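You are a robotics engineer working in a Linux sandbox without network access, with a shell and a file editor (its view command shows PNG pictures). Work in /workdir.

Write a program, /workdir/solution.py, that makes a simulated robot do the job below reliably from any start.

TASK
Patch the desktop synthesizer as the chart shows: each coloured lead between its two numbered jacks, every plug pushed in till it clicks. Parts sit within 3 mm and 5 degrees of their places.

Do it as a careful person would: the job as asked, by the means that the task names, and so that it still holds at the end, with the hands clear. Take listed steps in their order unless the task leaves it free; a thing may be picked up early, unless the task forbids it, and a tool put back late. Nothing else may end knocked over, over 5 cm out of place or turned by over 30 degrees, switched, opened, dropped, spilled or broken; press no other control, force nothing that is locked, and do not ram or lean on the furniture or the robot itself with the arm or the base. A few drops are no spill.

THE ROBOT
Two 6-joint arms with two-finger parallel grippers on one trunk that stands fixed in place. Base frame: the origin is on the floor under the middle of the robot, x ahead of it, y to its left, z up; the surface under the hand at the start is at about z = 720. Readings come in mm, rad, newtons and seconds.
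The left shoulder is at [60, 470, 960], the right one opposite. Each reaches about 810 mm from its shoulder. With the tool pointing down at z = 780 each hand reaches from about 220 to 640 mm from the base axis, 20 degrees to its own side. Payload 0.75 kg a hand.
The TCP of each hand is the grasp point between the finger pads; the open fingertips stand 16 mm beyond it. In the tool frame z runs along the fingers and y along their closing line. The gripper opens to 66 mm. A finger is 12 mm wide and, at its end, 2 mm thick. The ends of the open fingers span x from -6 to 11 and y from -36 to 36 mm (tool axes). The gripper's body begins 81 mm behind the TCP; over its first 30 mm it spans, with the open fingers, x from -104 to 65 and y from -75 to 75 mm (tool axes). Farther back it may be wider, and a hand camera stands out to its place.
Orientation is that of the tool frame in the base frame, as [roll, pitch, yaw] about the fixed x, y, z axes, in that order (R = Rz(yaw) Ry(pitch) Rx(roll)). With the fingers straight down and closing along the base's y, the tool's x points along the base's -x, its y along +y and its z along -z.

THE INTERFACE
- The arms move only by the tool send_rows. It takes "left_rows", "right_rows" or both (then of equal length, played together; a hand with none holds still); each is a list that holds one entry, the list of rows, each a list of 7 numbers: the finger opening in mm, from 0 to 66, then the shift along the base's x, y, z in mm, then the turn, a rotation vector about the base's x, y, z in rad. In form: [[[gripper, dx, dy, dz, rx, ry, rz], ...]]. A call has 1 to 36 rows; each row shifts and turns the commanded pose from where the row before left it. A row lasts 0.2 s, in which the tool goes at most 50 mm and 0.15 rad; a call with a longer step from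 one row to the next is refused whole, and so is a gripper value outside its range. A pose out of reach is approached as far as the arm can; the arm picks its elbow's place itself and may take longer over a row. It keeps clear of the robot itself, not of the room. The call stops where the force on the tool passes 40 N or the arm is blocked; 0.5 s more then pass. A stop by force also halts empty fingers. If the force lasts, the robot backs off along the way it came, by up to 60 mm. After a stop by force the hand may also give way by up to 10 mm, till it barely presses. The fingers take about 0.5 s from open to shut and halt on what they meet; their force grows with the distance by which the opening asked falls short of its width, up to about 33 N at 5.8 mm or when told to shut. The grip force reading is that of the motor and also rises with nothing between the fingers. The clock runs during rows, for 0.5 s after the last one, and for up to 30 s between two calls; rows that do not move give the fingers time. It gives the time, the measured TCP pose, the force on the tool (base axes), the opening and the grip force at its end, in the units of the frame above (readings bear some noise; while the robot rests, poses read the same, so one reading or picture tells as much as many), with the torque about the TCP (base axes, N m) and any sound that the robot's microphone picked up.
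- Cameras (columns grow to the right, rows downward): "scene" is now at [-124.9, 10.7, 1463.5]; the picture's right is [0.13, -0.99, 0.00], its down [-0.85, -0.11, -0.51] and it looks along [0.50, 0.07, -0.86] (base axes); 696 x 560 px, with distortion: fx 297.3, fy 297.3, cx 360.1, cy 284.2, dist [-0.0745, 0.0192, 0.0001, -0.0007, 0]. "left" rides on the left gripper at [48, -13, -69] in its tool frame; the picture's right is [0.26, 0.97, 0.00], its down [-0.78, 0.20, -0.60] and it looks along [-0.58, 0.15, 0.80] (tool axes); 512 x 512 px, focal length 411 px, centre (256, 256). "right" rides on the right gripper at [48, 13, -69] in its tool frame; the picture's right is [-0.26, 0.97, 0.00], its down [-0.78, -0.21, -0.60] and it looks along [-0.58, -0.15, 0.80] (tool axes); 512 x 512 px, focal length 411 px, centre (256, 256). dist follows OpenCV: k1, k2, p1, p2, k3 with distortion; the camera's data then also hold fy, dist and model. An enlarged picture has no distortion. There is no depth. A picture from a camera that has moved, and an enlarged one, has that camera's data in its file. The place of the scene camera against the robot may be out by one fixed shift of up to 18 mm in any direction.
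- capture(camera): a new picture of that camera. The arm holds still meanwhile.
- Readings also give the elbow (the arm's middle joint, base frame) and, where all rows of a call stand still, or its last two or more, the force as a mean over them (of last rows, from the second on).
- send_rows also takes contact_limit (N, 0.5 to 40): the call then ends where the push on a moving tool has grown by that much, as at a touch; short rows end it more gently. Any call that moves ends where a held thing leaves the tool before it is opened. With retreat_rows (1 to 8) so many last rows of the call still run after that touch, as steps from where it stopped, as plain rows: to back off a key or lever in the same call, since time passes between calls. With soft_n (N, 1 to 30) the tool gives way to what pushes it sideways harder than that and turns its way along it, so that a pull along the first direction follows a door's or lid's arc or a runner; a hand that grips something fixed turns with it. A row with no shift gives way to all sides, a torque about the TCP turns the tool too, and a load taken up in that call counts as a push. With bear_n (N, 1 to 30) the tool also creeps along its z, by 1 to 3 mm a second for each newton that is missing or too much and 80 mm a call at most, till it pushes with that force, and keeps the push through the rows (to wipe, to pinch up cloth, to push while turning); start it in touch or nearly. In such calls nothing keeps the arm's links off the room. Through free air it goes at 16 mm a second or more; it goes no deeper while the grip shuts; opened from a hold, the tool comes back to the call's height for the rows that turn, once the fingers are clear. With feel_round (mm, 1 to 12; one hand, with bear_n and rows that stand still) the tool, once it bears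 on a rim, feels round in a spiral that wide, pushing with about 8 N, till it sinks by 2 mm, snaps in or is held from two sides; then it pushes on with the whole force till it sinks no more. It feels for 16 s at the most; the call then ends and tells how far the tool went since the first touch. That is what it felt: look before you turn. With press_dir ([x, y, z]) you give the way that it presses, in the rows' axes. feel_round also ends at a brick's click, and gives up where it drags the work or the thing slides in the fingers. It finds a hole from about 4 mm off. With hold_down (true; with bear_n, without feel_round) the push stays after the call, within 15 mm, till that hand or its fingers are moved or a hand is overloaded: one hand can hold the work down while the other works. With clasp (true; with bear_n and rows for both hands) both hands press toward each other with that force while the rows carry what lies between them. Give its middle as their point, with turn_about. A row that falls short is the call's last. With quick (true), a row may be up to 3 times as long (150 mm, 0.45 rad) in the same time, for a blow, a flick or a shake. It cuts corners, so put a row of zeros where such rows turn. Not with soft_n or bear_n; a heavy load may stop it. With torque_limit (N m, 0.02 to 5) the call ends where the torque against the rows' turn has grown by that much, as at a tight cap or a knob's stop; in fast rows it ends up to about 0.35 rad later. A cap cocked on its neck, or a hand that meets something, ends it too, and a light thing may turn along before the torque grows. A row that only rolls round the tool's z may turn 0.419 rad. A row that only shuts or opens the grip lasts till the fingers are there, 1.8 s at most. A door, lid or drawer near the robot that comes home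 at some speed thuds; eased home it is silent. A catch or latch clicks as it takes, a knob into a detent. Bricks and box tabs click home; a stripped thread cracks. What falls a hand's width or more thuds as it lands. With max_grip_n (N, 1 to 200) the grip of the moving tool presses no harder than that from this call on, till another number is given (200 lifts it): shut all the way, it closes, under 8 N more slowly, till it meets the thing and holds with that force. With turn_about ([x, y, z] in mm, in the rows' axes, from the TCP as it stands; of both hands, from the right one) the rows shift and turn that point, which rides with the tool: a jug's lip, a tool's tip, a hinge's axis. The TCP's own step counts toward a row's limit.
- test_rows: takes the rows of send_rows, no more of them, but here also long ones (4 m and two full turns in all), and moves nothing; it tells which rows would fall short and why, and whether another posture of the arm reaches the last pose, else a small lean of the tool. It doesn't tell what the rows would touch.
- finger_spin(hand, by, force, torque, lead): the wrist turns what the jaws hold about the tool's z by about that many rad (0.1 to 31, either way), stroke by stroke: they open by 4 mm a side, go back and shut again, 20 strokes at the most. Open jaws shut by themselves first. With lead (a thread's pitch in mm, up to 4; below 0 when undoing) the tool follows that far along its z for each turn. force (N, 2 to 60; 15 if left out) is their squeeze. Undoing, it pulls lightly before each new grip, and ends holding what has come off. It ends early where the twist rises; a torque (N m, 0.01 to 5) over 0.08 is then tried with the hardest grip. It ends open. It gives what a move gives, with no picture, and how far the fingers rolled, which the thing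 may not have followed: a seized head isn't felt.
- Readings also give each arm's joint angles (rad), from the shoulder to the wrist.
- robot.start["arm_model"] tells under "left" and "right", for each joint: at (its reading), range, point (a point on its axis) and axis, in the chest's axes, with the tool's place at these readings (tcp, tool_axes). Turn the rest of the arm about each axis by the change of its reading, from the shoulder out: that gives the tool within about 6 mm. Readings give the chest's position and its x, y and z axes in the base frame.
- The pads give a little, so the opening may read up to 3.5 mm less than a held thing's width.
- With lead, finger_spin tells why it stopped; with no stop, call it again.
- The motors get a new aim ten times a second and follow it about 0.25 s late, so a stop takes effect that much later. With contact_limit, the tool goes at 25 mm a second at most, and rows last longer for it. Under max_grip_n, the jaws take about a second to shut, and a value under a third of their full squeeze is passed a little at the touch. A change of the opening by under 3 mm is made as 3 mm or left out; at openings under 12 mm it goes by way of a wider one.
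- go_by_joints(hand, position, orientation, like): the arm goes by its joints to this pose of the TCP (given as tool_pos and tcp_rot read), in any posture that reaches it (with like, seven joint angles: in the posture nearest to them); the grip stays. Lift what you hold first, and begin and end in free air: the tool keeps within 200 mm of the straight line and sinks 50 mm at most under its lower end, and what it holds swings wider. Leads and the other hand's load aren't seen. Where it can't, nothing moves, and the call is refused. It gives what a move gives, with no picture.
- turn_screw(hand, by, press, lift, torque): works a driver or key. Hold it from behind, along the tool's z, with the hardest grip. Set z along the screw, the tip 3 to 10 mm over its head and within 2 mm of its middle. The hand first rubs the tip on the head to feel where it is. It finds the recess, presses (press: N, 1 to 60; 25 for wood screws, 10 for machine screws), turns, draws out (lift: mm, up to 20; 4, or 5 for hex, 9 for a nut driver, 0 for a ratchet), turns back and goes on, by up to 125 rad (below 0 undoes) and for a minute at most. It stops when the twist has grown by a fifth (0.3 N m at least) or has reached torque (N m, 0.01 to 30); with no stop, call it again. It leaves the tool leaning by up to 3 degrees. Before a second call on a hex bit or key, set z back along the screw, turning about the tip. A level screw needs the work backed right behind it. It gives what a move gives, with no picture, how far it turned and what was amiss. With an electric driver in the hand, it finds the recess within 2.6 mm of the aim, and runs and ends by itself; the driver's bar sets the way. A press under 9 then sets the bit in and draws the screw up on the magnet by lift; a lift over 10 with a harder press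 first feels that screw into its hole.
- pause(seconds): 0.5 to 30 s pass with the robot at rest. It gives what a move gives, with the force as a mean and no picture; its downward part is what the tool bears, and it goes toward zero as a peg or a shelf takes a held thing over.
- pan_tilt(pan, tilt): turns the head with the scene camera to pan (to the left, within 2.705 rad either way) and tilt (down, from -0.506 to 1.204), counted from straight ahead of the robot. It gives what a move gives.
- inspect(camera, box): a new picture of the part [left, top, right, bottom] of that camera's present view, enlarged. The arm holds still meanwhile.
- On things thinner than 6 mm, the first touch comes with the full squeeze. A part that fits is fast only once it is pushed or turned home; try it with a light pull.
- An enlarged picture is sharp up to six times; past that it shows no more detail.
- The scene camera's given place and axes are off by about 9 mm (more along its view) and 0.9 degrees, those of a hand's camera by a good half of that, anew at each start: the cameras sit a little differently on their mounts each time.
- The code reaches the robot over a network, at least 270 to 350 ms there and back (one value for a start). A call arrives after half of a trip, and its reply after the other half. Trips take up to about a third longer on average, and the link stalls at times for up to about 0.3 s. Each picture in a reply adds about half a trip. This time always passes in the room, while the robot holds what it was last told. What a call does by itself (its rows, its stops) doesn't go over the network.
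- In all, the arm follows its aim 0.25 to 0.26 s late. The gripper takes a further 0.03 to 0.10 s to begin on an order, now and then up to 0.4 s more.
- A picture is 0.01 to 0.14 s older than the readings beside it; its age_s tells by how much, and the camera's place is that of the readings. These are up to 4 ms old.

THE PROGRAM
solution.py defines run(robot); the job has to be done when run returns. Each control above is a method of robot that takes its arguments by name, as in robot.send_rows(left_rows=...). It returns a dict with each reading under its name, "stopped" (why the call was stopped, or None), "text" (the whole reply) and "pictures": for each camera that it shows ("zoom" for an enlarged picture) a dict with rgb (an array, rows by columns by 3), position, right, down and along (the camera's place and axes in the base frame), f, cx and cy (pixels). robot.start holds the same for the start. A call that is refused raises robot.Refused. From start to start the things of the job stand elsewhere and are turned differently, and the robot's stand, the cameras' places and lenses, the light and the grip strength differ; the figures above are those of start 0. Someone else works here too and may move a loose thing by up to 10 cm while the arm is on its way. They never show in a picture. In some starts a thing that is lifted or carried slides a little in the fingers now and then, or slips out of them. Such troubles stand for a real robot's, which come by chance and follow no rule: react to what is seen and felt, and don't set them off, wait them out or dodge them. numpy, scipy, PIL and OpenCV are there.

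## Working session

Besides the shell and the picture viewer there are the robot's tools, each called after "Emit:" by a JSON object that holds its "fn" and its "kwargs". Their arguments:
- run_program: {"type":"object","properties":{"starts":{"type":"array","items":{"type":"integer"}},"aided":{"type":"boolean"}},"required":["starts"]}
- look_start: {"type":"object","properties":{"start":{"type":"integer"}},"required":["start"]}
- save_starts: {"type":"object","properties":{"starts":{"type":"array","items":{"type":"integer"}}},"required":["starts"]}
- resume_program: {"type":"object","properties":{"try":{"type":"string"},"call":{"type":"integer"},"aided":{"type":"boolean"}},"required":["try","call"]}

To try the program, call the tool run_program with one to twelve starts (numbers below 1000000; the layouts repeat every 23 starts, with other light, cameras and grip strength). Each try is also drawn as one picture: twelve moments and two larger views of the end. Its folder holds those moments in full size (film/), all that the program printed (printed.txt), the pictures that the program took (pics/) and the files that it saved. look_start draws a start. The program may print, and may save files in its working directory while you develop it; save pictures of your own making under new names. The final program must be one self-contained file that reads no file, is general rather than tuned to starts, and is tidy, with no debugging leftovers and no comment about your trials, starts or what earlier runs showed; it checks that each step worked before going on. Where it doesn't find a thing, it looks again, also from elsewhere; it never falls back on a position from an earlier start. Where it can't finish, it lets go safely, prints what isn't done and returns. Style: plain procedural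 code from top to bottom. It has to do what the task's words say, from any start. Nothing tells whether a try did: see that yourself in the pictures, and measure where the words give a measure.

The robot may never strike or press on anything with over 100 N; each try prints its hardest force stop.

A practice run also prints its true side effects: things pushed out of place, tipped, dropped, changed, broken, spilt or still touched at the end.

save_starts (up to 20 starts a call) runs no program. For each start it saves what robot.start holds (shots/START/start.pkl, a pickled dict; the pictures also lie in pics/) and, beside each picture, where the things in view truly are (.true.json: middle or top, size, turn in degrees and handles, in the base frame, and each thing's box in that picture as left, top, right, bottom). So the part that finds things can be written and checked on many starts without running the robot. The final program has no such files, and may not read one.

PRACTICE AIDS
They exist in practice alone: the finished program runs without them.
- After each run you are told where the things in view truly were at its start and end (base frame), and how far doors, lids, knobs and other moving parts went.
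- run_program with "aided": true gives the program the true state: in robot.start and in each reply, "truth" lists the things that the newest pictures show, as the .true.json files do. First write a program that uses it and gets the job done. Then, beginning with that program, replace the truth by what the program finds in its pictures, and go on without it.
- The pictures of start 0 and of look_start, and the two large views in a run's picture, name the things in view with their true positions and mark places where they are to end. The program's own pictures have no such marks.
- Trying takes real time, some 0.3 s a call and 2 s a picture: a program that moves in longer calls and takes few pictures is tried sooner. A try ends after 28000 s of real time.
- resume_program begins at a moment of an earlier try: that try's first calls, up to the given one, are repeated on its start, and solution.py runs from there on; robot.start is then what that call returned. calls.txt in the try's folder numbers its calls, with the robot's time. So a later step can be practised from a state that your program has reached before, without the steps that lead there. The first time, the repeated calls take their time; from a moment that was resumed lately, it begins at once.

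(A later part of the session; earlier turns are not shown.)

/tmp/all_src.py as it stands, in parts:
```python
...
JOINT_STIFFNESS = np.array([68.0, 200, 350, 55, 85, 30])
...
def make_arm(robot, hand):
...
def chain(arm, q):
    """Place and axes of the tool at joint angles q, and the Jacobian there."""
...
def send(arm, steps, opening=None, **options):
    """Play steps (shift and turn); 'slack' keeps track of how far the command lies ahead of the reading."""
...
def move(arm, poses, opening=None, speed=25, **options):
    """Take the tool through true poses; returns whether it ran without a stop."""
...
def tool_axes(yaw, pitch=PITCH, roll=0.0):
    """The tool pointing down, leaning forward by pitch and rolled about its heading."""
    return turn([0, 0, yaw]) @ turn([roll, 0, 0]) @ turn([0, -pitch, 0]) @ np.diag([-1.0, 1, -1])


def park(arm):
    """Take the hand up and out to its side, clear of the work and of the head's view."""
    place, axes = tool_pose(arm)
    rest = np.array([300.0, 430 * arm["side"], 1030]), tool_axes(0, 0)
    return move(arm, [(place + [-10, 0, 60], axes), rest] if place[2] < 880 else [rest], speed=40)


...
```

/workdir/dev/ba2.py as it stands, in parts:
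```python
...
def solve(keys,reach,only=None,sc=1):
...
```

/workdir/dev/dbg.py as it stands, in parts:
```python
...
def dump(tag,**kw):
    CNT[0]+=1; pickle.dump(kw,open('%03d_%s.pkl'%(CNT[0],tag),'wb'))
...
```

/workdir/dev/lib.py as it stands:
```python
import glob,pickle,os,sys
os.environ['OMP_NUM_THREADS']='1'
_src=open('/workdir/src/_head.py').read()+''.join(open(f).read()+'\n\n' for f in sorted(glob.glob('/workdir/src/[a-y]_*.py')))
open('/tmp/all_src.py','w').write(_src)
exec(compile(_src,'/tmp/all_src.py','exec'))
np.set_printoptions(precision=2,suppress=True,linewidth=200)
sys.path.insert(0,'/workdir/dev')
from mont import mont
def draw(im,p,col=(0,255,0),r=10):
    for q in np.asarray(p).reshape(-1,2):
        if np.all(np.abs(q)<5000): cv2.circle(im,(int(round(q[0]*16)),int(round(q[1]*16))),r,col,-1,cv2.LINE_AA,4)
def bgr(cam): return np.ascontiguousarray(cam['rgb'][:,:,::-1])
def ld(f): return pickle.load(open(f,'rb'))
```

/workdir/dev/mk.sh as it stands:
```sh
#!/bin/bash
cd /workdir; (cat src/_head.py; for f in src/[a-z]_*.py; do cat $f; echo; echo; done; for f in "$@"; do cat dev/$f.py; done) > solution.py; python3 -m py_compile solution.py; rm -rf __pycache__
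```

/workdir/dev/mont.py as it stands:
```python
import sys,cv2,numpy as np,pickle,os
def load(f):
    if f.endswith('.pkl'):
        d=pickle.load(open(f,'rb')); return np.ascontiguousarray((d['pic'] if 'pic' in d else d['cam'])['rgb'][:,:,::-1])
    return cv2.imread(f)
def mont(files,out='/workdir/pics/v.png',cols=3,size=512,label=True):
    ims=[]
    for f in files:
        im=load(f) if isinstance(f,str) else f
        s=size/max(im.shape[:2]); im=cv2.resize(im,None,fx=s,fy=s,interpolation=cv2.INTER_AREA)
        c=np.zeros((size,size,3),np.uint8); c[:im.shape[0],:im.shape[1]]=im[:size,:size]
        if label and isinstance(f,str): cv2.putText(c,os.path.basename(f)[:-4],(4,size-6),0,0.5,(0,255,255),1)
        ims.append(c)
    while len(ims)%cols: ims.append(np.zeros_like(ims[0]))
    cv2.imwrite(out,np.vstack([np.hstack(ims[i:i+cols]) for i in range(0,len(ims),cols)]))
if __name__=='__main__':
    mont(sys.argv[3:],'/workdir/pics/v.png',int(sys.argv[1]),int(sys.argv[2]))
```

```bash
cd /workdir && grep -n "soft_n\|bear_n\|press(" dev/t[1-6].py dev/e[1-6].py | cut -c1-260; grep -l "soft_n" runs/*/solution.py; grep -h "slide 1" runs/025_start102/trace.txt | sed -n '1,3p;9,10p' | cut -c1-420
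```

```text
dev/t2.py:18:        o=send(arm,Z*5,bear_n=5,press_dir=[1,0,0]); e1=at()
dev/t2.py:20:            o=send(arm,Z*5,bear_n=8,press_dir=[1,0,0],feel_round=4); e2=at()
dev/t4.py:73:            send(arm,[np.r_[-ex[:3]*0.6,0,0,0]]*1); snap=press(arm,fw,4,feel_round=3); felt=True; free=np.zeros(6); hole=st()*[0,1,1]; locked=True; print('  FEEL'); continue
dev/t6.py:78:            send(arm,[free-arm['slack']]); snap=press(arm,fw,4,feel_round=3); felt=True; free=np.zeros(6); hole=st()*[0,1,1]; locked=True; force=0; last=None; print('  FEEL'); continue
runs/015_start0/solution.py
runs/018_start2/solution.py
  slide 1 home elbow 2.12 [-1.7  0.1 -0.7] | 1.2 0.4 -0.8 F10 | 2.5 0.2 -0.3 F12 | 4.0 0.2 -0.5 F10 | 4.5 0.1 -0.2 F13 | 5.8 -0.3 -0.4 F15 | 8.1 -0.3 -0.3 F13 | 8.3 -0.3 -0.4 F12 | 8.6 -0.1 -0.4 F20 | 8.9 -0.2 -0.3 F20 | 9.9 -0.4 -0.4 F21 | 10.1 -0.3 -0.5 F22 | 10.2 -0.4 -0.2 F27 | 10.7 -0.6 -0.1 F29 | 13.0 -0.7 0.3 F25 | 14.4 -0.8 0.2 F30 snap | 14.3 -0.1 -0.0 F5 end [14.3 -0.1 -0. ]
  slide 1 home elbow 1.87 [-1.6  1.2 -0.7] | 1.5 0.9 0.6 F6 | 2.8 -0.1 0.1 F12 | 4.3 -0.0 -0.1 F11 | 4.6 -0.1 -0.1 F16 | 6.6 -0.2 0.1 F15 | 8.6 -0.3 -0.0 F21 | 8.8 -0.2 -0.0 F20 | 9.4 -0.3 -0.1 F23 | 9.8 -0.3 -0.1 F26 | 10.5 -0.3 -0.1 F27 | 10.6 -0.2 -0.1 F29 | 11.2 -0.4 0.0 F27 | 12.5 -0.5 0.2 F28 | 13.7 -0.5 -0.1 F29 snap | 13.7 0.2 -0.2 F5 end [13.7  0.2 -0.2]
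  slide 1 missed elbow 1.30 [-1.2 -0.8 -1.1] | 1.4 -0.6 -0.3 F16 | 1.5 -0.6 -0.6 F15 | 1.6 -0.8 -0.7 F22 | 1.3 -0.7 -0.9 F15 end [ 1.3 -0.7 -0.9]
  slide 1 missed elbow 1.41 [-1.   0.7 -0.5] | 0.2 1.9 -1.3 F13 | 0.2 2.1 -1.6 F18 | 0.2 2.4 -1.9 F15 | 0.1 3.6 -1.7 F12 end [ 0.1  3.6 -1.7]
  slide 1 home elbow 1.55 [0.2 0.2 0.9] | 1.8 0.2 0.4 F14 | 2.8 0.7 0.6 F16 | 4.6 0.4 0.4 F15 | 6.5 0.4 0.4 F19 | 7.7 0.2 0.2 F18 | 8.3 0.3 0.6 F18 | 8.9 0.3 0.7 F14 | 9.5 0.0 0.5 F21 | 9.9 0.2 0.5 F20 | 11.2 0.0 0.6 F25 | 12.1 0.2 0.6 F26 | 12.5 0.1 0.4 F25 | 14.6 -0.1 0.5 F22 snap | 14.4 0.4 0.3 F4 end [14.4  0.4  0.3]
```

```bash
cd /workdir && cat dev/k4.py | head -50; ls runs | tr '\n' ' '
```

```text
exec(open('/workdir/dev/lib.py').read())
for f in sorted(glob.glob('runs/022_start*/*_log.pkl')):
    n=int(os.path.basename(f)[:3]); D=os.path.dirname(f); arm=ld('%s/%03d_look.pkl'%(D,n-1))['arm']; log=ld(f)['log']
    if any(l['s'][2]<-3 for l in log): continue
    J=chain(arm,log[3]['q'])[2]
    dq=np.array([np.linalg.solve(J,l['slack']-log[0]['slack']) for l in log]); F=np.array([l['F'] for l in log]); T=np.array([l['T'] for l in log])
    tau=-((F-F[0])@J[:3]/1000+(T-T[0])@J[3:])
    print(f[5:-8],arm['hand'][0],'K',[round(np.polyfit(dq[:,j],tau[:,j],1)[0]) for j in range(5)],'dq',(dq[-2]*1000).round(),'tau',tau[-2],'dF',F[-2]-F[0],'dT',T[-2]-T[0],'free',(np.linalg.solve(J,log[0]['slack'])*1000).round())
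002_start1 004_start0 005_start0 006_start0 007_start0 008_start0 008_start1 008_start3 008_start7 009_start1 009_start8 010_start1 011_start1 012_start0 013_start0 014_start0 015_start0 016_start0 017_start0 017_start3 018_start2 019_start0 019_start6 020_start0 021_start2 022_start0 022_start2 022_start3 022_start6 023_start101 023_start102 023_start103 023_start104 023_start105 023_start106 023_start107 023_start108 023_start109 023_start110 023_start111 023_start112 024_start101 025_start101 025_start102 
```

```bash
cd /workdir && grep -n -B3 -A6 "soft_n" runs/015_start0/solution.py | tail -24 | cut -c1-230; tail -22 runs/015_start0/printed.txt | cut -c1-170; echo ------; grep -n -B3 -A6 "soft_n" runs/018_start2/solution.py | tail -24 | cut -c1-230; tail -25 runs/018_start2/printed.txt | cut -c1-170
```

```text
383-    Z=[np.zeros(6)]
384-    o=send(arm,Z*10,bear_n=8,press_dir=[1,0,0]); rep('bear',o)
385-    for n in (12,16,20,24,28):
386:        o=send(arm,Z*12,bear_n=n,press_dir=[1,0,0],soft_n=2); rep('bear soft %d'%n,o)
bear [ 6.04  0.75 -0.52] [1.01 0.72 0.05] [-17.3  12.5   4.8] [-0.23, -0.15, -0.08] ([406.0, 184.0, 778.0], -90.0, 89) {}
bear soft 12 [ 7.96  0.36 -0.9 ] [ 1.16  1.12 -0.47] [-20.6   9.9   6.3] [-0.19, -0.15, -0.12] ([408.0, 184.0, 778.0], -90.0, 89) {}
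bear soft 16 [12.45  0.33 -1.32] [ 1.37  1.63 -0.86] [-22.    8.3   6.9] [-0.03, -0.09, 0.03] ([412.0, 184.0, 778.0], -90.0, 90) {'heard': 'snap'}
bear soft 20 [12.47  0.37 -2.03] [ 1.73  2.83 -1.03] [-1.8  1.3  1.8] [-0.08, -0.21, -0.05] ([412.0, 184.0, 778.0], -90.0, 90) {'stopped': 'stopped in row 11 (left hand):
bear soft 24 [13.97  0.56 -3.95] [ 3.12  5.55 -1.13] [ 4.  -4.2  3.1] [-0.02, 0.11, 0.14] ([412.0, 184.0, 778.0], -90.0, 91) {'stopped': 'stopped in row 11 (left hand): t
bear soft 28 [14.11  0.96 -4.89] [ 4.12  7.19 -0.46] [ 2.7 -4.4  5.3] [0.25, 0.26, 0.27] ([412.0, 184.0, 778.0], -90.0, 91) {'stopped': 'stopped in row 6 (left hand): the
------
588-        snap=press(arm,fw,8,feel_round=4); print(' feel',st(),rot(),arm['force'],snap,LAST['stopped'])
589-    for f in (10,14,18,22,26,30):
590-        if snap: break
591:        snap=press(arm,fw,f,10,soft_n=2); print(' push',f,st(),rot(),arm['force'],snap,str(LAST['stopped'])[:60])
592-    send(arm,[np.zeros(6)]*2); print(' rest',st(),arm['force'])
593-    set_opening(arm,20); print(' open',st(),arm['force'])
594-    p,R=tool_pose(arm); move(arm,[(p-R[:,2]*35,R)],speed=12)
595-    cam,t=shot(arm,'out',colour,pose[0],jack=jack); print(' RESULT',colour,jack+1,snap,t and (t['centre'],t['yaw'],t['tilt']))
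596-    return snap
597-def run(robot):
 open [19.71  2.26 -1.64] [-10.9  -2.6   1.4]
 RESULT blue 9 True ([413.0, -84.0, 778.0], -89.0, 91)
blue []
white [(array([ 353., -278.,  754.]), 0), (array([ 354., -342.,  754.]), 0)]
== white 16 right
Traceback (most recent call last):
  File "solution.py", line 634, in run
    if do(able[0],synth,colour,plug,jack,filled): filled[jack]=colour
       ~~^^^^^^^^^^^^^^^^^^^^^^^^^^^^^^^^^^^^^^^
  File "solution.py", line 563, in do
    plug,ok=fit_plug([c1,c2],plug,np.array([3,3,1,0.03,0.03,0.1]))
            ~~~~~~~~^^^^^^^^^^^^^^^^^^^^^^^^^^^^^^^^^^^^^^^^^^^^^^
  File "solution.py", line 426, in fit_plug
    offset, strength = find_edges(image, pixels, normals, max(reach * scale, 1.5))
                       ~~~~~~~~~~^^^^^^^^^^^^^^^^^^^^^^^^^^^^^^^^^^^^^^^^^^^^^^^^^
  File "solution.py", line 102, in find_edges
    values = sample(image, pixels[:, None] + steps[:, None] * normals[:, None])
  File "solution.py", line 92, in sample
    return values.reshape(grid.size // 2, -1)[:len(flat)].reshape(*pixels.shape[:-1], -1)
           ~~~~~~~~~~~~~~~~~~~~~~~~~~~~~~~~~~~~~~~~~~~~~~~~~~~~~~^^^^^^^^^^^^^^^^^^^^^^^^
ValueError: cannot reshape array of size 0 into shape (0,29,newaxis)
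```

```bash
cd /workdir && cat > dev/k5.py <<'E'
exec(open('/workdir/dev/lib.py').read())
np.set_printoptions(precision=2,suppress=True,linewidth=220,formatter={'float':lambda v:'%5.2f'%v})
fs=sorted(glob.glob('runs/022_start*/*_log.pkl'))
for i in map(int,sys.argv[1:]):
    f=fs[i]; n=int(os.path.basename(f)[:3]); D=os.path.dirname(f); arm=ld('%s/%03d_look.pkl'%(D,n-1))['arm']; log=ld(f)['log']
    print(f,arm['hand'],log[0]['q']); prev=log[0]['q']
    for l in log:
        J=chain(arm,l['q'])[2]; tau=-(l['F']@J[:3]/1000+np.array(l['T'])@J[3:]); dq=np.linalg.solve(J,l['slack'])
        print(l['s'],'tau',tau,'Kdq',dq*JOINT_STIFFNESS,'mv',' '.join('%4.1f'%v for v in (l['q']-prev)*1000)); prev=l['q']
E
python3 dev/k5.py 0 1 3
```

```text
runs/022_start0/009_log.pkl right [ 0.94  0.63  1.62 -0.39  0.73  1.22]
[-1.40  1.01 -0.69] tau [ 0.34 -0.48 -3.62 -0.25 -1.98  0.03] Kdq [-0.42  3.83 -11.11  0.50  1.29 -0.33] mv  0.0  0.0  0.0  0.0  0.0  0.0
[ 1.01 -0.10 -0.09] tau [ 0.70 -0.64 -3.83 -0.17 -2.14  0.05] Kdq [-0.38  3.87 -10.62  0.38  0.84 -0.16] mv -5.6  0.1 -2.8  2.1  0.9 -7.6
[ 1.79  0.21 -0.20] tau [ 0.31 -0.06 -2.70 -0.36 -1.85 -0.12] Kdq [-0.62  3.96 -11.01  0.28  0.61 -0.28] mv -1.4  1.4 -2.2  1.6 -1.6  3.0
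[ 3.77  0.07 -0.42] tau [-0.74 -0.61 -4.23 -0.47 -2.39  0.14] Kdq [-1.13  3.36 -10.20 -0.27  0.40  0.07] mv -4.6  1.8 -2.7  2.6 -2.9 -11.2
[ 4.50  0.49 -0.35] tau [-0.84 -0.82 -3.68 -0.80 -2.05 -0.09] Kdq [-1.55  3.43 -10.82 -0.33  0.30 -0.09] mv  0.0  1.6 -2.6 -2.3 -0.2  6.2
[ 7.10  0.35 -0.40] tau [-1.22 -1.95 -4.88 -0.82 -2.47  0.06] Kdq [-2.05  2.89 -10.35 -0.66  0.28  0.18] mv -4.7  2.7 -4.3 -0.3 -2.0 -9.4
[ 8.40  0.34 -0.53] tau [-0.96 -1.24 -5.40 -0.90 -2.74 -0.01] Kdq [-2.15  3.15 -11.29 -0.65  0.27  0.11] mv -2.2  3.0 -5.7  2.4  3.1 -1.7
[ 9.53  0.26 -0.76] tau [-1.98 -0.78 -5.80 -1.38 -3.09 -0.14] Kdq [-2.72  3.00 -12.27 -0.69  0.37 -0.10] mv -1.3  1.9 -1.8 -2.5 -1.6  5.3
[11.24  0.06 -0.60] tau [-2.45 -1.64 -6.50 -1.39 -3.26 -0.03] Kdq [-3.25  2.95 -13.40 -0.72  0.56 -0.13] mv -2.9  1.2 -2.2 -1.2 -1.5 -5.0
[13.78  0.48 -0.54] tau [-2.70 -2.02 -6.53 -1.35 -3.03  0.06] Kdq [-3.61  2.51 -12.94 -0.55  0.51 -0.21] mv -2.8  5.1 -9.4 -1.1  3.8 -4.8
runs/022_start0/017_log.pkl left [ 1.06  0.92  1.04 -0.35  1.04  1.27]
[-1.30  0.03 -0.64] tau [ 1.13 -1.98 -5.03 -0.19 -3.46  0.04] Kdq [-0.42  0.94 -9.26  0.64  1.02 -0.44] mv  0.0  0.0  0.0  0.0  0.0  0.0
[ 0.41 -0.17  0.18] tau [ 1.32 -1.49 -4.92 -0.12 -3.53  0.03] Kdq [-0.53  0.97 -8.67  0.62  0.64 -0.43] mv -2.5  2.7 -8.3  1.4  4.5 -4.7
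[ 0.61 -2.23  0.25] tau [-1.05  0.90 -0.58 -0.38 -0.89 -0.03] Kdq [-1.15  0.55 -7.09  0.20  0.47 -0.32] mv -0.2  3.4 -7.5  5.1 -0.9 -5.8
[ 0.72 -2.24  0.15] tau [-3.39  2.62  2.68 -0.74  1.23 -0.03] Kdq [-2.47 -0.31 -4.95 -0.50  0.01 -0.18] mv -0.2  0.4 -0.4  0.0 -0.0 -0.2
[ 6.28 -2.59 -4.49] tau [-1.09  4.50  5.43  0.29  2.99 -0.06] Kdq [-0.00 -0.00  0.00  0.00  0.00  0.00] mv -13.3 68.7 -132.5 36.7 113.4 -77.3
[ 6.30 -2.74 -4.41] tau [-1.72  4.85  5.45  0.09  2.75 -0.11] Kdq [-0.17  0.61 -2.15 -0.28 -0.09  0.29] mv  1.8 -27.2 59.6 -15.0 -60.8 27.2
[ 6.62 -2.56 -4.47] tau [-2.93  3.51  4.35 -0.43  2.36 -0.09] Kdq [-1.62 -0.84  1.34 -0.78 -1.23  0.33] mv  3.1 -6.4 17.4 -15.1 -18.5 26.5
[ 6.69 -2.63 -4.68] tau [-4.31  3.83  4.39 -0.85  2.27 -0.17] Kdq [-2.87 -0.06 -3.06 -1.19 -0.36  0.16] mv  0.1 -12.0 27.4 -6.4 -30.2 17.1
[ 6.59 -2.52 -4.66] tau [-4.07 -2.94 -7.18 -2.04 -4.76  0.00] Kdq [-4.28 -0.71 -2.04 -1.71 -0.97  0.08] mv  1.0  1.8 -3.3 -2.0  4.3  4.3
[ 6.80 -2.72 -4.73] tau [-6.53  1.64 -0.75 -2.29 -1.27 -0.18] Kdq [-5.74 -1.42 -1.01 -2.27 -1.40  0.03] mv  0.1  0.6 -0.6 -0.9 -1.0  1.4
runs/022_start0/033_log.pkl left [ 0.95  0.62  1.64 -0.46  0.72  1.32]
[-0.86  0.33 -0.10] tau [ 0.81 -0.71 -3.84 -0.24 -2.05  0.03] Kdq [ 0.04  4.47 -5.25 -0.60  0.25  0.39] mv  0.0  0.0  0.0  0.0  0.0  0.0
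[ 1.08 -0.79  0.17] tau [ 0.30  0.38 -1.52 -0.24 -1.30 -0.09] Kdq [-0.16  4.11 -3.85 -0.57 -0.21  0.46] mv -1.1  4.2 -8.2 -2.1  2.1 -1.6
[ 3.08 -0.10 -0.43] tau [-0.02  1.28 -2.52 -0.13 -2.14  0.05] Kdq [-0.36  3.86 -4.00 -0.70 -0.25  0.58] mv -4.8  2.1 -1.5  1.0 -3.8 -4.2
[ 4.26 -0.29 -0.47] tau [-0.62  0.34 -2.33 -0.53 -1.68 -0.08] Kdq [-0.58  4.12 -5.08 -1.04  0.02  0.48] mv -3.6  0.5 -1.4  5.6 -4.8  2.5
[ 5.63 -0.11 -0.41] tau [-0.54 -0.57 -3.78 -0.80 -2.07 -0.10] Kdq [-1.21  4.07 -6.38 -0.88  0.18  0.26] mv -0.2  1.7 -1.0 -9.6 -0.9  5.3
[ 8.64 -0.16 -0.33] tau [-1.23 -0.93 -5.42 -0.88 -2.66  0.08] Kdq [-1.52  3.56 -5.41 -1.02  0.09  0.40] mv -5.2  4.6 -9.4  3.3  3.1 -12.5
[ 9.63 -0.07 -0.59] tau [-1.00 -0.97 -6.36 -0.94 -3.27  0.06] Kdq [-1.58  3.85 -6.39 -0.81 -0.10  0.07] mv -1.5  3.7 -7.0  3.5  6.0  0.6
[11.40 -0.07 -0.68] tau [-1.27 -0.48 -6.28 -1.08 -3.37 -0.04] Kdq [-2.07  3.38 -5.67 -1.34 -0.33  0.31] mv -4.7  2.3 -5.4  7.4  0.6 -14.5
[12.80 -0.19 -0.48] tau [-1.71 -0.12 -4.16 -1.14 -2.55 -0.13] Kdq [-2.39  3.40 -6.00 -1.58 -0.41  0.34] mv -2.5  1.5 -3.9  2.0  0.3 -4.5
[14.23 -0.17 -0.43] tau [-2.35 -0.94 -5.80 -1.30 -3.23 -0.03] Kdq [-2.85  3.37 -6.77 -1.70 -0.41  0.56] mv -2.1  1.4 -2.3 -1.8 -0.7 -9.3
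```

```bash
cd /workdir && cat > dev/t8.py <<'E'


import pickle
def run(robot):
    arms=[make_arm(robot,h) for h in ('left','right')]
    rng=np.random.default_rng(1); out=[]
    for arm in arms:
        park(arm)
    for arm,p in zip(arms,[(500,40,880),(400,-200,880)]):
        move(arm,[(np.array(p,float),tool_axes(0))],20)
        log=[]; off=np.zeros(6)
        def go(step,n=2):
            r=send(arm,[step/n]*n); h=arm['hand']
            log.append(dict(step=step,q=arm['q'].copy(),slack=arm['slack'].copy(),F=arm['force'],T=np.array(r[h+'_ft_torque']),read=arm['read']))
        J=chain(arm,arm['q'])[2]
        for j,size in enumerate([0.008,0.006,0.006,0.012,0.01,0.012]):
            for s in [1]*4+[-1]*6+[1]*4+[-1]*2:
                go(chain(arm,arm['q'])[2][:,j]*size*s)
        for s in [1]*6+[-1]*9+[1]*8+[0]*3:
            go(np.array([2.5*s,0,0,0,0,0]))
        out.append((dict((k,v) for k,v in arm.items() if k!='robot'),log))
        park(arm)
    pickle.dump(out,open('fric.pkl','wb'))
E
dev/mk.sh t8
```

```text
(no output)
```

Emit:
{"fn": "run_program", "kwargs": {"starts": [101], "aided": true}}

```text
start 101: the program ran to its end; ended at 336 s after 250 calls; force stops 0; side effects: none; picture: runs/026_start101/film.png
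truly, at the start (base frame, mm): yellow synth plug middle [454.0, 322.0, 754.0], turned -90.0 degrees; yellow synth plug middle [454.0, 258.0, 754.0], turned -90.0 degrees; red synth plug middle [454.0, 82.0, 754.0], turned -90.0 degrees; red synth plug middle [454.0, 18.0, 754.0], turned -90.0 degrees; blue synth plug middle [454.0, 202.0, 754.0], turned -90.0 degrees; blue synth plug middle [454.0, 138.0, 754.0], turned -90.0 degrees; green synth plug middle [454.0, -158.0, 754.0], turned -90.0 degrees; green synth plug middle [454.0, -222.0, 754.0], turned -90.0 degrees; orange synth plug middle [454.0, -38.0, 754.0], turned -90.0 degrees; orange synth plug middle [454.0, -102.0, 754.0], turned -90.0 degrees; purple synth plug middle [454.0, -398.0, 754.0], turned -90.0 degrees; purple synth plug middle [454.0, -462.0, 754.0], turned -90.0 degrees; white synth plug middle [454.0, -278.0, 754.0], turned -90.0 degrees; white synth plug middle [454.0, -342.0, 754.0], turned -90.0 degrees; red synth lead middle [369.0, 50.0, 751.0]; blue synth lead middle [369.0, 170.0, 751.0]
truly, at the end (base frame, mm): yellow synth plug middle [454.0, 322.0, 754.0], turned -90.0 degrees; yellow synth plug middle [454.0, 258.0, 754.0], turned -90.0 degrees; red synth plug middle [454.0, 82.0, 754.0], turned -90.0 degrees; red synth plug middle [454.0, 18.0, 754.0], turned -90.0 degrees; blue synth plug middle [454.0, 202.0, 754.0], turned -90.0 degrees; blue synth plug middle [454.0, 138.0, 754.0], turned -90.0 degrees; green synth plug middle [454.0, -158.0, 754.0], turned -90.0 degrees; green synth plug middle [454.0, -222.0, 754.0], turned -90.0 degrees; orange synth plug middle [454.0, -38.0, 754.0], turned -90.0 degrees; orange synth plug middle [454.0, -102.0, 754.0],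 turned -90.0 degrees; purple synth plug middle [454.0, -398.0, 754.0], turned -90.0 degrees; purple synth plug middle [454.0, -462.0, 754.0], turned -90.0 degrees; white synth plug middle [454.0, -278.0, 754.0], turned -90.0 degrees; white synth plug middle [454.0, -342.0, 754.0], turned -90.0 degrees; purple synth lead middle [369.0, -430.0, 751.0]; white synth lead middle [370.0, -310.0, 751.0]
```

```bash
cd /workdir && cat > dev/k6.py <<'E'
exec(open('/workdir/dev/lib.py').read())
f5=lambda v,f='%5.1f':' '.join(f%x for x in v)
arm,log=ld('runs/026_start101/fric.pkl')[int(sys.argv[1])]
print(log[0]['q']); prev=log[0]['q']
for i,l in enumerate(log):
    J=chain(arm,l['q'])[2]; dq=np.linalg.solve(J,l['slack'])
    if eval(sys.argv[2]): print('%3d'%i,'mv',f5((l['q']-prev)*1000),'| dq',f5(dq*1000,'%4.0f'),'| F',f5(l['F']),'| T',f5(l['T'],'%5.2f'))
    prev=l['q']
E
python3 dev/k6.py 0 'i<48 and i%16<12 or i>=96'
```

```text
[ 0.86  0.87  0.85 -0.27  1.21  0.92]
  0 mv   0.0   0.0   0.0   0.0   0.0   0.0 | dq    4   20  -44   -8   24    1 | F -15.5  17.8  -1.1 | T -0.30 -0.16 -0.07
  1 mv   8.3   4.1  -7.8  -1.2   5.5   0.8 | dq    4   16  -37   -7   19    0 | F -12.5  14.1  -0.9 | T -0.28 -0.10 -0.05
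  2 mv   7.7   1.1  -2.1  -0.0   1.1   0.4 | dq    4   15  -35   -7   18   -0 | F  -9.6  11.7  -0.1 | T -0.25 -0.06 -0.06
  3 mv   8.3  -0.5   1.2   0.1  -0.9  -0.5 | dq    4   16  -37   -7   19    0 | F  -8.7  11.7  -0.7 | T -0.31 -0.09 -0.06
  4 mv  -2.3   1.0  -0.9  -0.8   0.9  -1.8 | dq   -2   15  -36   -6   19    2 | F  -7.2   8.9   0.3 | T -0.14  0.00  0.00
  5 mv  -8.4  -0.0  -0.3   0.3  -0.1  -1.6 | dq   -2   15  -36   -7   19    4 | F  -6.8   7.8  -0.1 | T -0.19 -0.02 -0.04
  6 mv  -8.2   1.2  -2.0   0.3   0.4  -1.5 | dq   -1   14  -35   -7   19    5 | F  -7.5   8.8  -0.4 | T -0.21 -0.04 -0.01
  7 mv  -8.1   5.5  -8.8  -1.3   5.2   0.5 | dq   -1    9  -27   -6   14    5 | F  -8.5  10.7   0.7 | T -0.16 -0.02 -0.02
  8 mv -11.6   0.8  -1.9   4.4  -0.9  -1.3 | dq    3    9  -25  -10   15    6 | F   5.1  -5.3   2.6 | T  0.39  0.16  0.08
  9 mv  -5.7  -0.6   1.9   0.2  -1.6  -1.3 | dq    0    9  -27  -10   17    7 | F  -0.8   1.4   2.1 | T -0.22 -0.04 -0.05
 10 mv   6.3   1.2  -1.0  -7.9   2.9   7.7 | dq    2    8  -26   -2   14   -1 | F  -4.7   5.4   1.3 | T  0.26  0.14  0.12
 11 mv   6.8  -0.7   5.5   5.1 -11.4  -1.9 | dq    3    9  -32   -7   25    1 | F   2.7  -1.9   1.5 | T -0.07  0.08  0.00
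 16 mv  -0.1   0.8  -2.4  -1.7   7.1   3.9 | dq   -1   12  -30   -6   19   -1 | F  -4.3   4.7   2.1 | T -0.05  0.12  0.05
 17 mv   0.2  -0.6   6.6   0.3  -6.9  -2.2 | dq   -1   18  -37   -6   25    1 | F   4.5  -6.3   3.3 | T  0.17  0.30  0.11
 18 mv  -0.1   7.7   0.9  -1.1   3.5   0.6 | dq   -1   17  -38   -5   22    1 | F -12.8  16.1  -0.2 | T -0.23 -0.03 -0.02
 19 mv  -0.8  -0.1   0.2   1.0  -4.7  -1.1 | dq   -1   23  -38   -6   27    2 | F   4.3  -5.5   4.0 | T  0.17  0.35  0.06
 20 mv   0.4   0.8  -0.2  -1.4   1.1   1.0 | dq   -1   16  -38   -4   26    1 | F  -4.2   5.1   0.3 | T -0.34 -0.16 -0.08
 21 mv  -1.1   1.4  -0.0   3.0   3.0  -1.8 | dq    0    8  -38   -8   23    3 | F  10.7 -13.9   1.9 | T  0.34  0.16  0.09
 22 mv  -0.1   0.4  -0.7   0.1   0.3  -0.2 | dq    0    2  -37   -8   22    3 | F  -2.5   3.6  -2.7 | T -0.23 -0.16 -0.02
 23 mv   0.2  -1.9   3.4  -4.5   0.5  -0.7 | dq    0   -2  -40   -3   22    3 | F  -2.8   3.8  -3.4 | T -0.18  0.03  0.02
 24 mv  -0.1   0.4  -4.2   0.7   3.3   0.6 | dq    0   -8  -37   -4   19    3 | F  -1.6   3.0  -6.0 | T -0.23 -0.30 -0.08
 25 mv  -0.1  -3.3   1.7  -0.1  -9.7  -2.3 | dq    0  -11  -39   -3   28    5 | F  18.1 -21.6  -1.3 | T  0.27  0.10  0.08
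 26 mv  -0.1  -1.9   8.2   0.7  -4.3   5.9 | dq    0   -3  -46   -4   32   -1 | F  17.9 -20.8  -0.9 | T  0.19  0.27  0.08
 27 mv   0.1  -0.2   0.3   0.3   7.7  -0.0 | dq    0    3  -46   -5   25   -1 | F  -1.8   2.6  -3.8 | T -0.13 -0.11 -0.03
 32 mv  -0.1   0.0   0.5   0.2  -2.4   1.0 | dq    0    4  -29   -3   23   -2 | F   9.3 -10.7   2.0 | T  0.26  0.26  0.10
 33 mv  -0.0   1.7   1.8   0.0   1.1  -1.0 | dq    0    2  -24   -3   21   -1 | F   6.8  -7.2   0.3 | T -0.19 -0.01 -0.05
 34 mv  -0.2  -1.9  15.0   0.3  -3.1  -0.8 | dq    0    4  -33   -4   24   -0 | F  10.2 -12.5   0.5 | T  0.15  0.26  0.11
 35 mv   0.1  -1.4   6.4   1.8   0.6   0.7 | dq    0    5  -33   -6   23   -1 | F  -1.0   1.6  -2.1 | T -0.36 -0.13 -0.06
 36 mv   0.0  -0.7   1.4  -0.1  -0.6   0.2 | dq    0    6  -40   -5   24   -1 | F   2.4  -3.3  -1.6 | T  0.00  0.05  0.03
 37 mv   0.5   2.5 -12.8  -2.2  10.7   2.5 | dq   -0    4  -34   -3   14   -4 | F  -9.4  12.3  -3.1 | T -0.29 -0.25 -0.07
 38 mv  -0.2  -2.3   3.3   1.7 -11.5  -1.4 | dq   -0    6  -43   -5   25   -2 | F   4.6  -6.2  -1.1 | T  0.19  0.13  0.03
 39 mv  -0.7   2.7 -18.6   1.6  10.4  -1.5 | dq    1    4  -33   -6   15   -1 | F  -8.3   9.7  -2.0 | T -0.12 -0.14 -0.06
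 40 mv   0.3  -1.4  -8.9  -4.1   1.3  -0.8 | dq    0    6  -31   -2   14   -0 | F   0.6   0.1   1.6 | T  0.19  0.31  0.07
 41 mv  -0.9   1.1  -5.1   4.8  -1.5  -1.7 | dq    1    5  -32   -7   16    2 | F   0.0  -0.7   0.2 | T  0.36  0.13  0.12
 42 mv   0.5   0.2   4.1  -0.1  -1.3   1.7 | dq    1    5  -30   -7   17   -0 | F  -5.3   5.7  -1.3 | T -0.32 -0.17 -0.09
 43 mv  -0.3  -1.8  12.8  -0.4  -8.1  -1.2 | dq    1    6  -36   -7   25    1 | F   9.4 -11.1   2.3 | T  0.20  0.32  0.11
 96 mv  -1.6   2.9 -21.4   2.9  11.6  -7.2 | dq   -1   14  -33   -4   17    4 | F -15.4  17.2  -1.6 | T -0.22 -0.29 -0.08
 97 mv  -4.4   5.3 -10.4   1.2   4.1  -4.9 | dq    0   18  -41   -3   20    3 | F -13.6  15.2  -0.4 | T  0.00 -0.21 -0.04
 98 mv  -1.5  11.0 -21.9  -0.5   9.1  -3.1 | dq   -1   18  -38   -1   19   -0 | F -15.7  18.1  -0.2 | T -0.25 -0.32 -0.05
 99 mv  -3.8   8.2 -12.5   2.2   5.1  -5.4 | dq   -1   20  -46   -2   23   -1 | F -16.2  17.2  -1.2 | T -0.07 -0.23 -0.04
100 mv  -1.9  10.0 -20.0   1.0   6.4  -4.7 | dq   -2   21  -47   -1   25   -2 | F -16.9  18.4  -1.5 | T -0.19 -0.29 -0.08
101 mv  -3.7   6.8 -13.4   1.4   5.4  -5.6 | dq   -2   25  -55   -1   29   -3 | F -16.8  17.9  -1.1 | T -0.20 -0.26 -0.08
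102 mv  -0.1  -1.3   2.9  -0.1  -1.5   0.3 | dq    2   16  -37   -3   22    3 | F   6.6  -7.4   2.9 | T  0.19  0.07  0.02
103 mv   0.9   0.7   9.6   1.9  -0.5   0.9 | dq    4    4  -26   -6   13    8 | F  10.4 -11.6   2.3 | T  0.29  0.22  0.06
104 mv   1.8  -2.1  15.6  -0.4  -6.1   3.3 | dq    5   -5  -21   -7   11   11 | F  14.6 -14.9  -0.2 | T  0.24  0.30  0.10
105 mv   3.9  -2.0  19.0  -1.5  -8.3   8.3 | dq    5  -14  -19   -7   10    9 | F  15.9 -17.1  -0.6 | T  0.20  0.28  0.05
106 mv   3.4  -4.8  18.6  -1.3  -5.2   5.1 | dq    5  -19  -18   -7    8   10 | F  19.8 -22.7  -1.9 | T  0.19  0.37  0.11
107 mv   3.8  -6.1  14.1  -0.6  -7.7   4.8 | dq    4  -23  -14   -8    8   11 | F  19.4 -21.7  -1.3 | T  0.21  0.36  0.10
108 mv   4.3 -12.1  22.3  -2.2 -11.5   7.5 | dq    3  -20  -18   -8   12    9 | F  19.0 -22.7  -1.7 | T  0.17  0.34  0.09
109 mv   2.6 -11.7  21.1  -1.4  -6.8   6.3 | dq    4  -17  -22   -8   12    9 | F  18.9 -21.9  -2.0 | T  0.17  0.35  0.13
110 mv   1.8  -8.3  12.5  -0.8  -3.6   3.1 | dq    6  -17  -19   -9    9   11 | F  19.0 -22.1  -2.2 | T  0.20  0.32  0.09
111 mv   0.1   0.8  -2.8   0.2   2.0  -0.5 | dq    2  -10  -32   -7   14    6 | F  -0.5   1.0  -5.3 | T -0.12  0.05 -0.01
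112 mv  -0.1  -1.3  -9.3  -0.8   0.9  -0.5 | dq   -1    1  -40   -5   20    1 | F  -6.0   7.2  -4.3 | T -0.28 -0.19 -0.04
113 mv  -2.4   1.8 -21.2   1.0   8.2  -7.5 | dq   -2    9  -38   -4   19    2 | F -11.3  13.5  -2.7 | T -0.24 -0.26 -0.07
114 mv  -3.3  -0.4 -15.2  -0.2   5.6  -5.1 | dq   -2   19  -41   -3   21    1 | F -15.8  17.8  -2.1 | T -0.23 -0.32 -0.09
115 mv  -2.4  10.9 -21.5   1.5   9.6  -5.4 | dq   -3   18  -39   -3   19    1 | F -16.7  18.4  -0.8 | T -0.19 -0.32 -0.09
116 mv  -5.5   8.5 -15.9   1.5   6.2  -5.6 | dq   -1   20  -42   -3   21    1 | F -15.9  18.5  -0.9 | T -0.18 -0.31 -0.09
117 mv  -2.9  10.1 -16.6   1.2   5.5  -4.8 | dq   -1   20  -46   -2   24   -1 | F -16.0  18.2  -0.9 | T -0.16 -0.30 -0.04
118 mv  -3.4   7.6 -15.9   1.9   6.6  -7.8 | dq   -1   23  -51   -3   26    1 | F -15.9  18.8  -1.2 | T -0.25 -0.30 -0.10
119 mv   0.1   2.3  -4.8  -0.3   2.9   1.5 | dq   -1   21  -46   -2   24   -0 | F -16.0  16.9  -2.2 | T -0.19 -0.30 -0.08
120 mv  -0.0   0.9  -1.7   0.1   0.8  -0.2 | dq   -1   21  -45   -2   23   -0 | F -15.0  15.8  -0.7 | T -0.19 -0.29 -0.06
121 mv  -0.1   0.4  -1.0   0.1   0.6  -0.3 | dq   -1   20  -44   -3   22    0 | F -14.6  15.4  -0.9 | T -0.18 -0.27 -0.08
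```

```bash
cd /workdir && cat > dev/k7.py <<'E'
exec(open('/workdir/dev/lib.py').read())
f5=lambda v,f='%5.1f':' '.join(f%x for x in v)
for arm,log in ld('runs/026_start101/fric.pkl'):
    Q=np.array([l['q'] for l in log]); mv=np.diff(Q,axis=0,prepend=Q[:1])*1000
    Js=[chain(arm,q)[2].copy() for q in Q]
    dq=np.array([np.linalg.solve(J,l['slack']) for J,l in zip(Js,log)])*1000
    F=np.array([l['F'] for l in log]); T=np.array([l['T'] for l in log])
    for J in Js: J[:3]/=1000
    G=np.array([np.linalg.inv(J.T) for J in Js])
    print(arm['hand'],Q[0]); print(G[0])
    def states(sig):
        s=np.zeros(6); S=[]
        for m in mv: s=s+(np.sign(m)-s)*(1-np.exp(-np.abs(m)/sig)); S.append(s)
        return np.array(S)
    for name,X in [('dq',dq)]+[('s%.1f'%g,states(g)) for g in (0.2,0.5,1,2,4)]+[('both',np.c_[dq,states(0.5)])]:
        n=X.shape[1]; A=np.concatenate([-G[:,:3,np.arange(n)%6]*X[:,None,:],np.tile(np.eye(3),(len(Q),1,1))],2)[1:].reshape(-1,n+3)
        c=np.linalg.lstsq(A,F[1:].ravel(),rcond=None)[0]; r=(A@c-F[1:].ravel()).reshape(-1,3)
        print(name,f5(c,'%.3f'),'rms',r.std(0))
    S=states(0.5)
    for k in range(3):
        A=np.c_[S,np.ones(len(S))]; c=np.linalg.lstsq(A,T[:,k],rcond=None)[0]; print('T',k,c,(A@c-T[:,k]).std())
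    print('axes',Js[0][3:].T)
E
python3 dev/k7.py
```

```text
left [ 0.86  0.87  0.85 -0.27  1.21  0.92]
[[-1.34  3.48 -6.62  0.61  2.67 -2.26]
 [-1.15 -4.06  7.71 -0.11 -3.82 -0.14]
 [ 0.   -0.77 -1.91  0.27  2.58 -0.76]
 [ 0.22  0.76 -1.45 -0.58  1.48 -0.1 ]
 [-0.25  0.6  -1.37  0.99  1.27 -0.77]
 [ 0.08  0.27 -0.5  -0.21  0.51  1.03]]
dq -0.195 0.183 0.065 -0.182 -0.257 0.147 3.542 -0.392 -10.540 rms [5.91 6.77 3.65]
s0.2 -0.255 0.251 0.531 1.293 0.903 0.524 -0.937 1.073 -0.166 rms [6.67 7.88 2.78]
s0.5 -0.319 0.481 0.484 1.829 0.980 0.557 -0.866 0.965 -0.162 rms [6.44 7.59 2.7 ]
s1.0 -0.304 0.767 0.427 1.631 1.098 0.639 -0.694 0.765 -0.144 rms [6.2  7.32 2.66]
s2.0 -0.171 1.077 0.420 0.326 1.238 0.671 -0.444 0.482 -0.138 rms [6.   7.05 2.67]
s4.0 0.060 1.231 0.507 -2.091 1.328 0.542 -0.194 0.288 -0.139 rms [6.09 7.08 2.76]
both -0.091 0.151 0.029 -0.172 -0.142 0.080 0.075 -0.054 0.299 0.132 0.846 0.165 1.552 0.430 -6.332 rms [4.8  5.6  2.92]
T 0 [ 0.    0.   -0.01  0.02 -0.15  0.01 -0.03] 0.17861040220964375
T 1 [ 0.01 -0.    0.02 -0.05 -0.13  0.02  0.01] 0.15156035243782798
T 2 [-0.   -0.   -0.   -0.01 -0.05 -0.    0.  ] 0.0576347506434057
axes [[ 0.    0.   -1.  ]
 [ 0.76  0.65  0.  ]
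 [ 0.76  0.65  0.  ]
 [-0.64  0.75  0.14]
 [ 0.76  0.6   0.26]
 [-0.33  0.01  0.94]]
right [ 0.79  0.24  1.92 -0.36  0.75  1.01]
[[-1.87  1.93 -2.95  0.87  0.41 -2.64]
 [ 1.87  1.94 -2.95 -0.12  1.49  1.6 ]
 [ 0.   -1.86 -1.2   1.14  2.86 -1.56]
 [-0.35 -0.36  0.56  0.74 -1.08 -0.48]
 [-0.35  0.24 -0.64  1.49  0.79 -1.51]
 [-0.13 -0.13  0.2   0.27 -0.39 -1.24]]
dq 0.047 0.181 0.146 0.030 -0.103 -0.030 12.208 10.933 -3.177 rms [2.58 2.53 1.38]
s0.2 0.012 0.732 0.570 0.146 0.106 0.064 -0.082 -0.152 -0.487 rms [3.43 3.41 1.69]
s0.5 0.058 0.976 0.748 0.036 0.120 0.059 -0.072 -0.146 -0.476 rms [3.18 3.2  1.55]
s1.0 0.107 1.089 0.994 -0.136 0.169 0.063 0.039 -0.050 -0.480 rms [2.97 3.02 1.63]
s2.0 0.149 1.052 1.234 -0.331 0.262 0.074 0.214 0.096 -0.470 rms [2.88 2.94 1.87]
s4.0 0.193 0.827 1.402 -0.487 0.359 0.057 0.325 0.176 -0.428 rms [3.01 3.04 2.08]
both 0.047 0.153 0.114 0.007 -0.061 -0.024 -0.009 0.196 0.481 -0.029 0.112 0.026 9.865 8.938 -2.406 rms [2.27 2.33 1.2 ]
T 0 [-0.04  0.04  0.02 -0.03  0.06  0.01  0.02] 0.13847590651558128
T 1 [ 0.03 -0.02  0.02 -0.01 -0.07  0.01 -0.02] 0.11574355298343383
T 2 [-0.02  0.01 -0.01  0.01  0.05  0.    0.01] 0.07114821514477891
axes [[ 0.    0.    1.  ]
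 [-0.71  0.71  0.  ]
 [-0.71  0.71  0.  ]
 [ 0.58  0.59 -0.56]
 [-0.8   0.52 -0.29]
 [ 0.34  0.   -0.94]]
```

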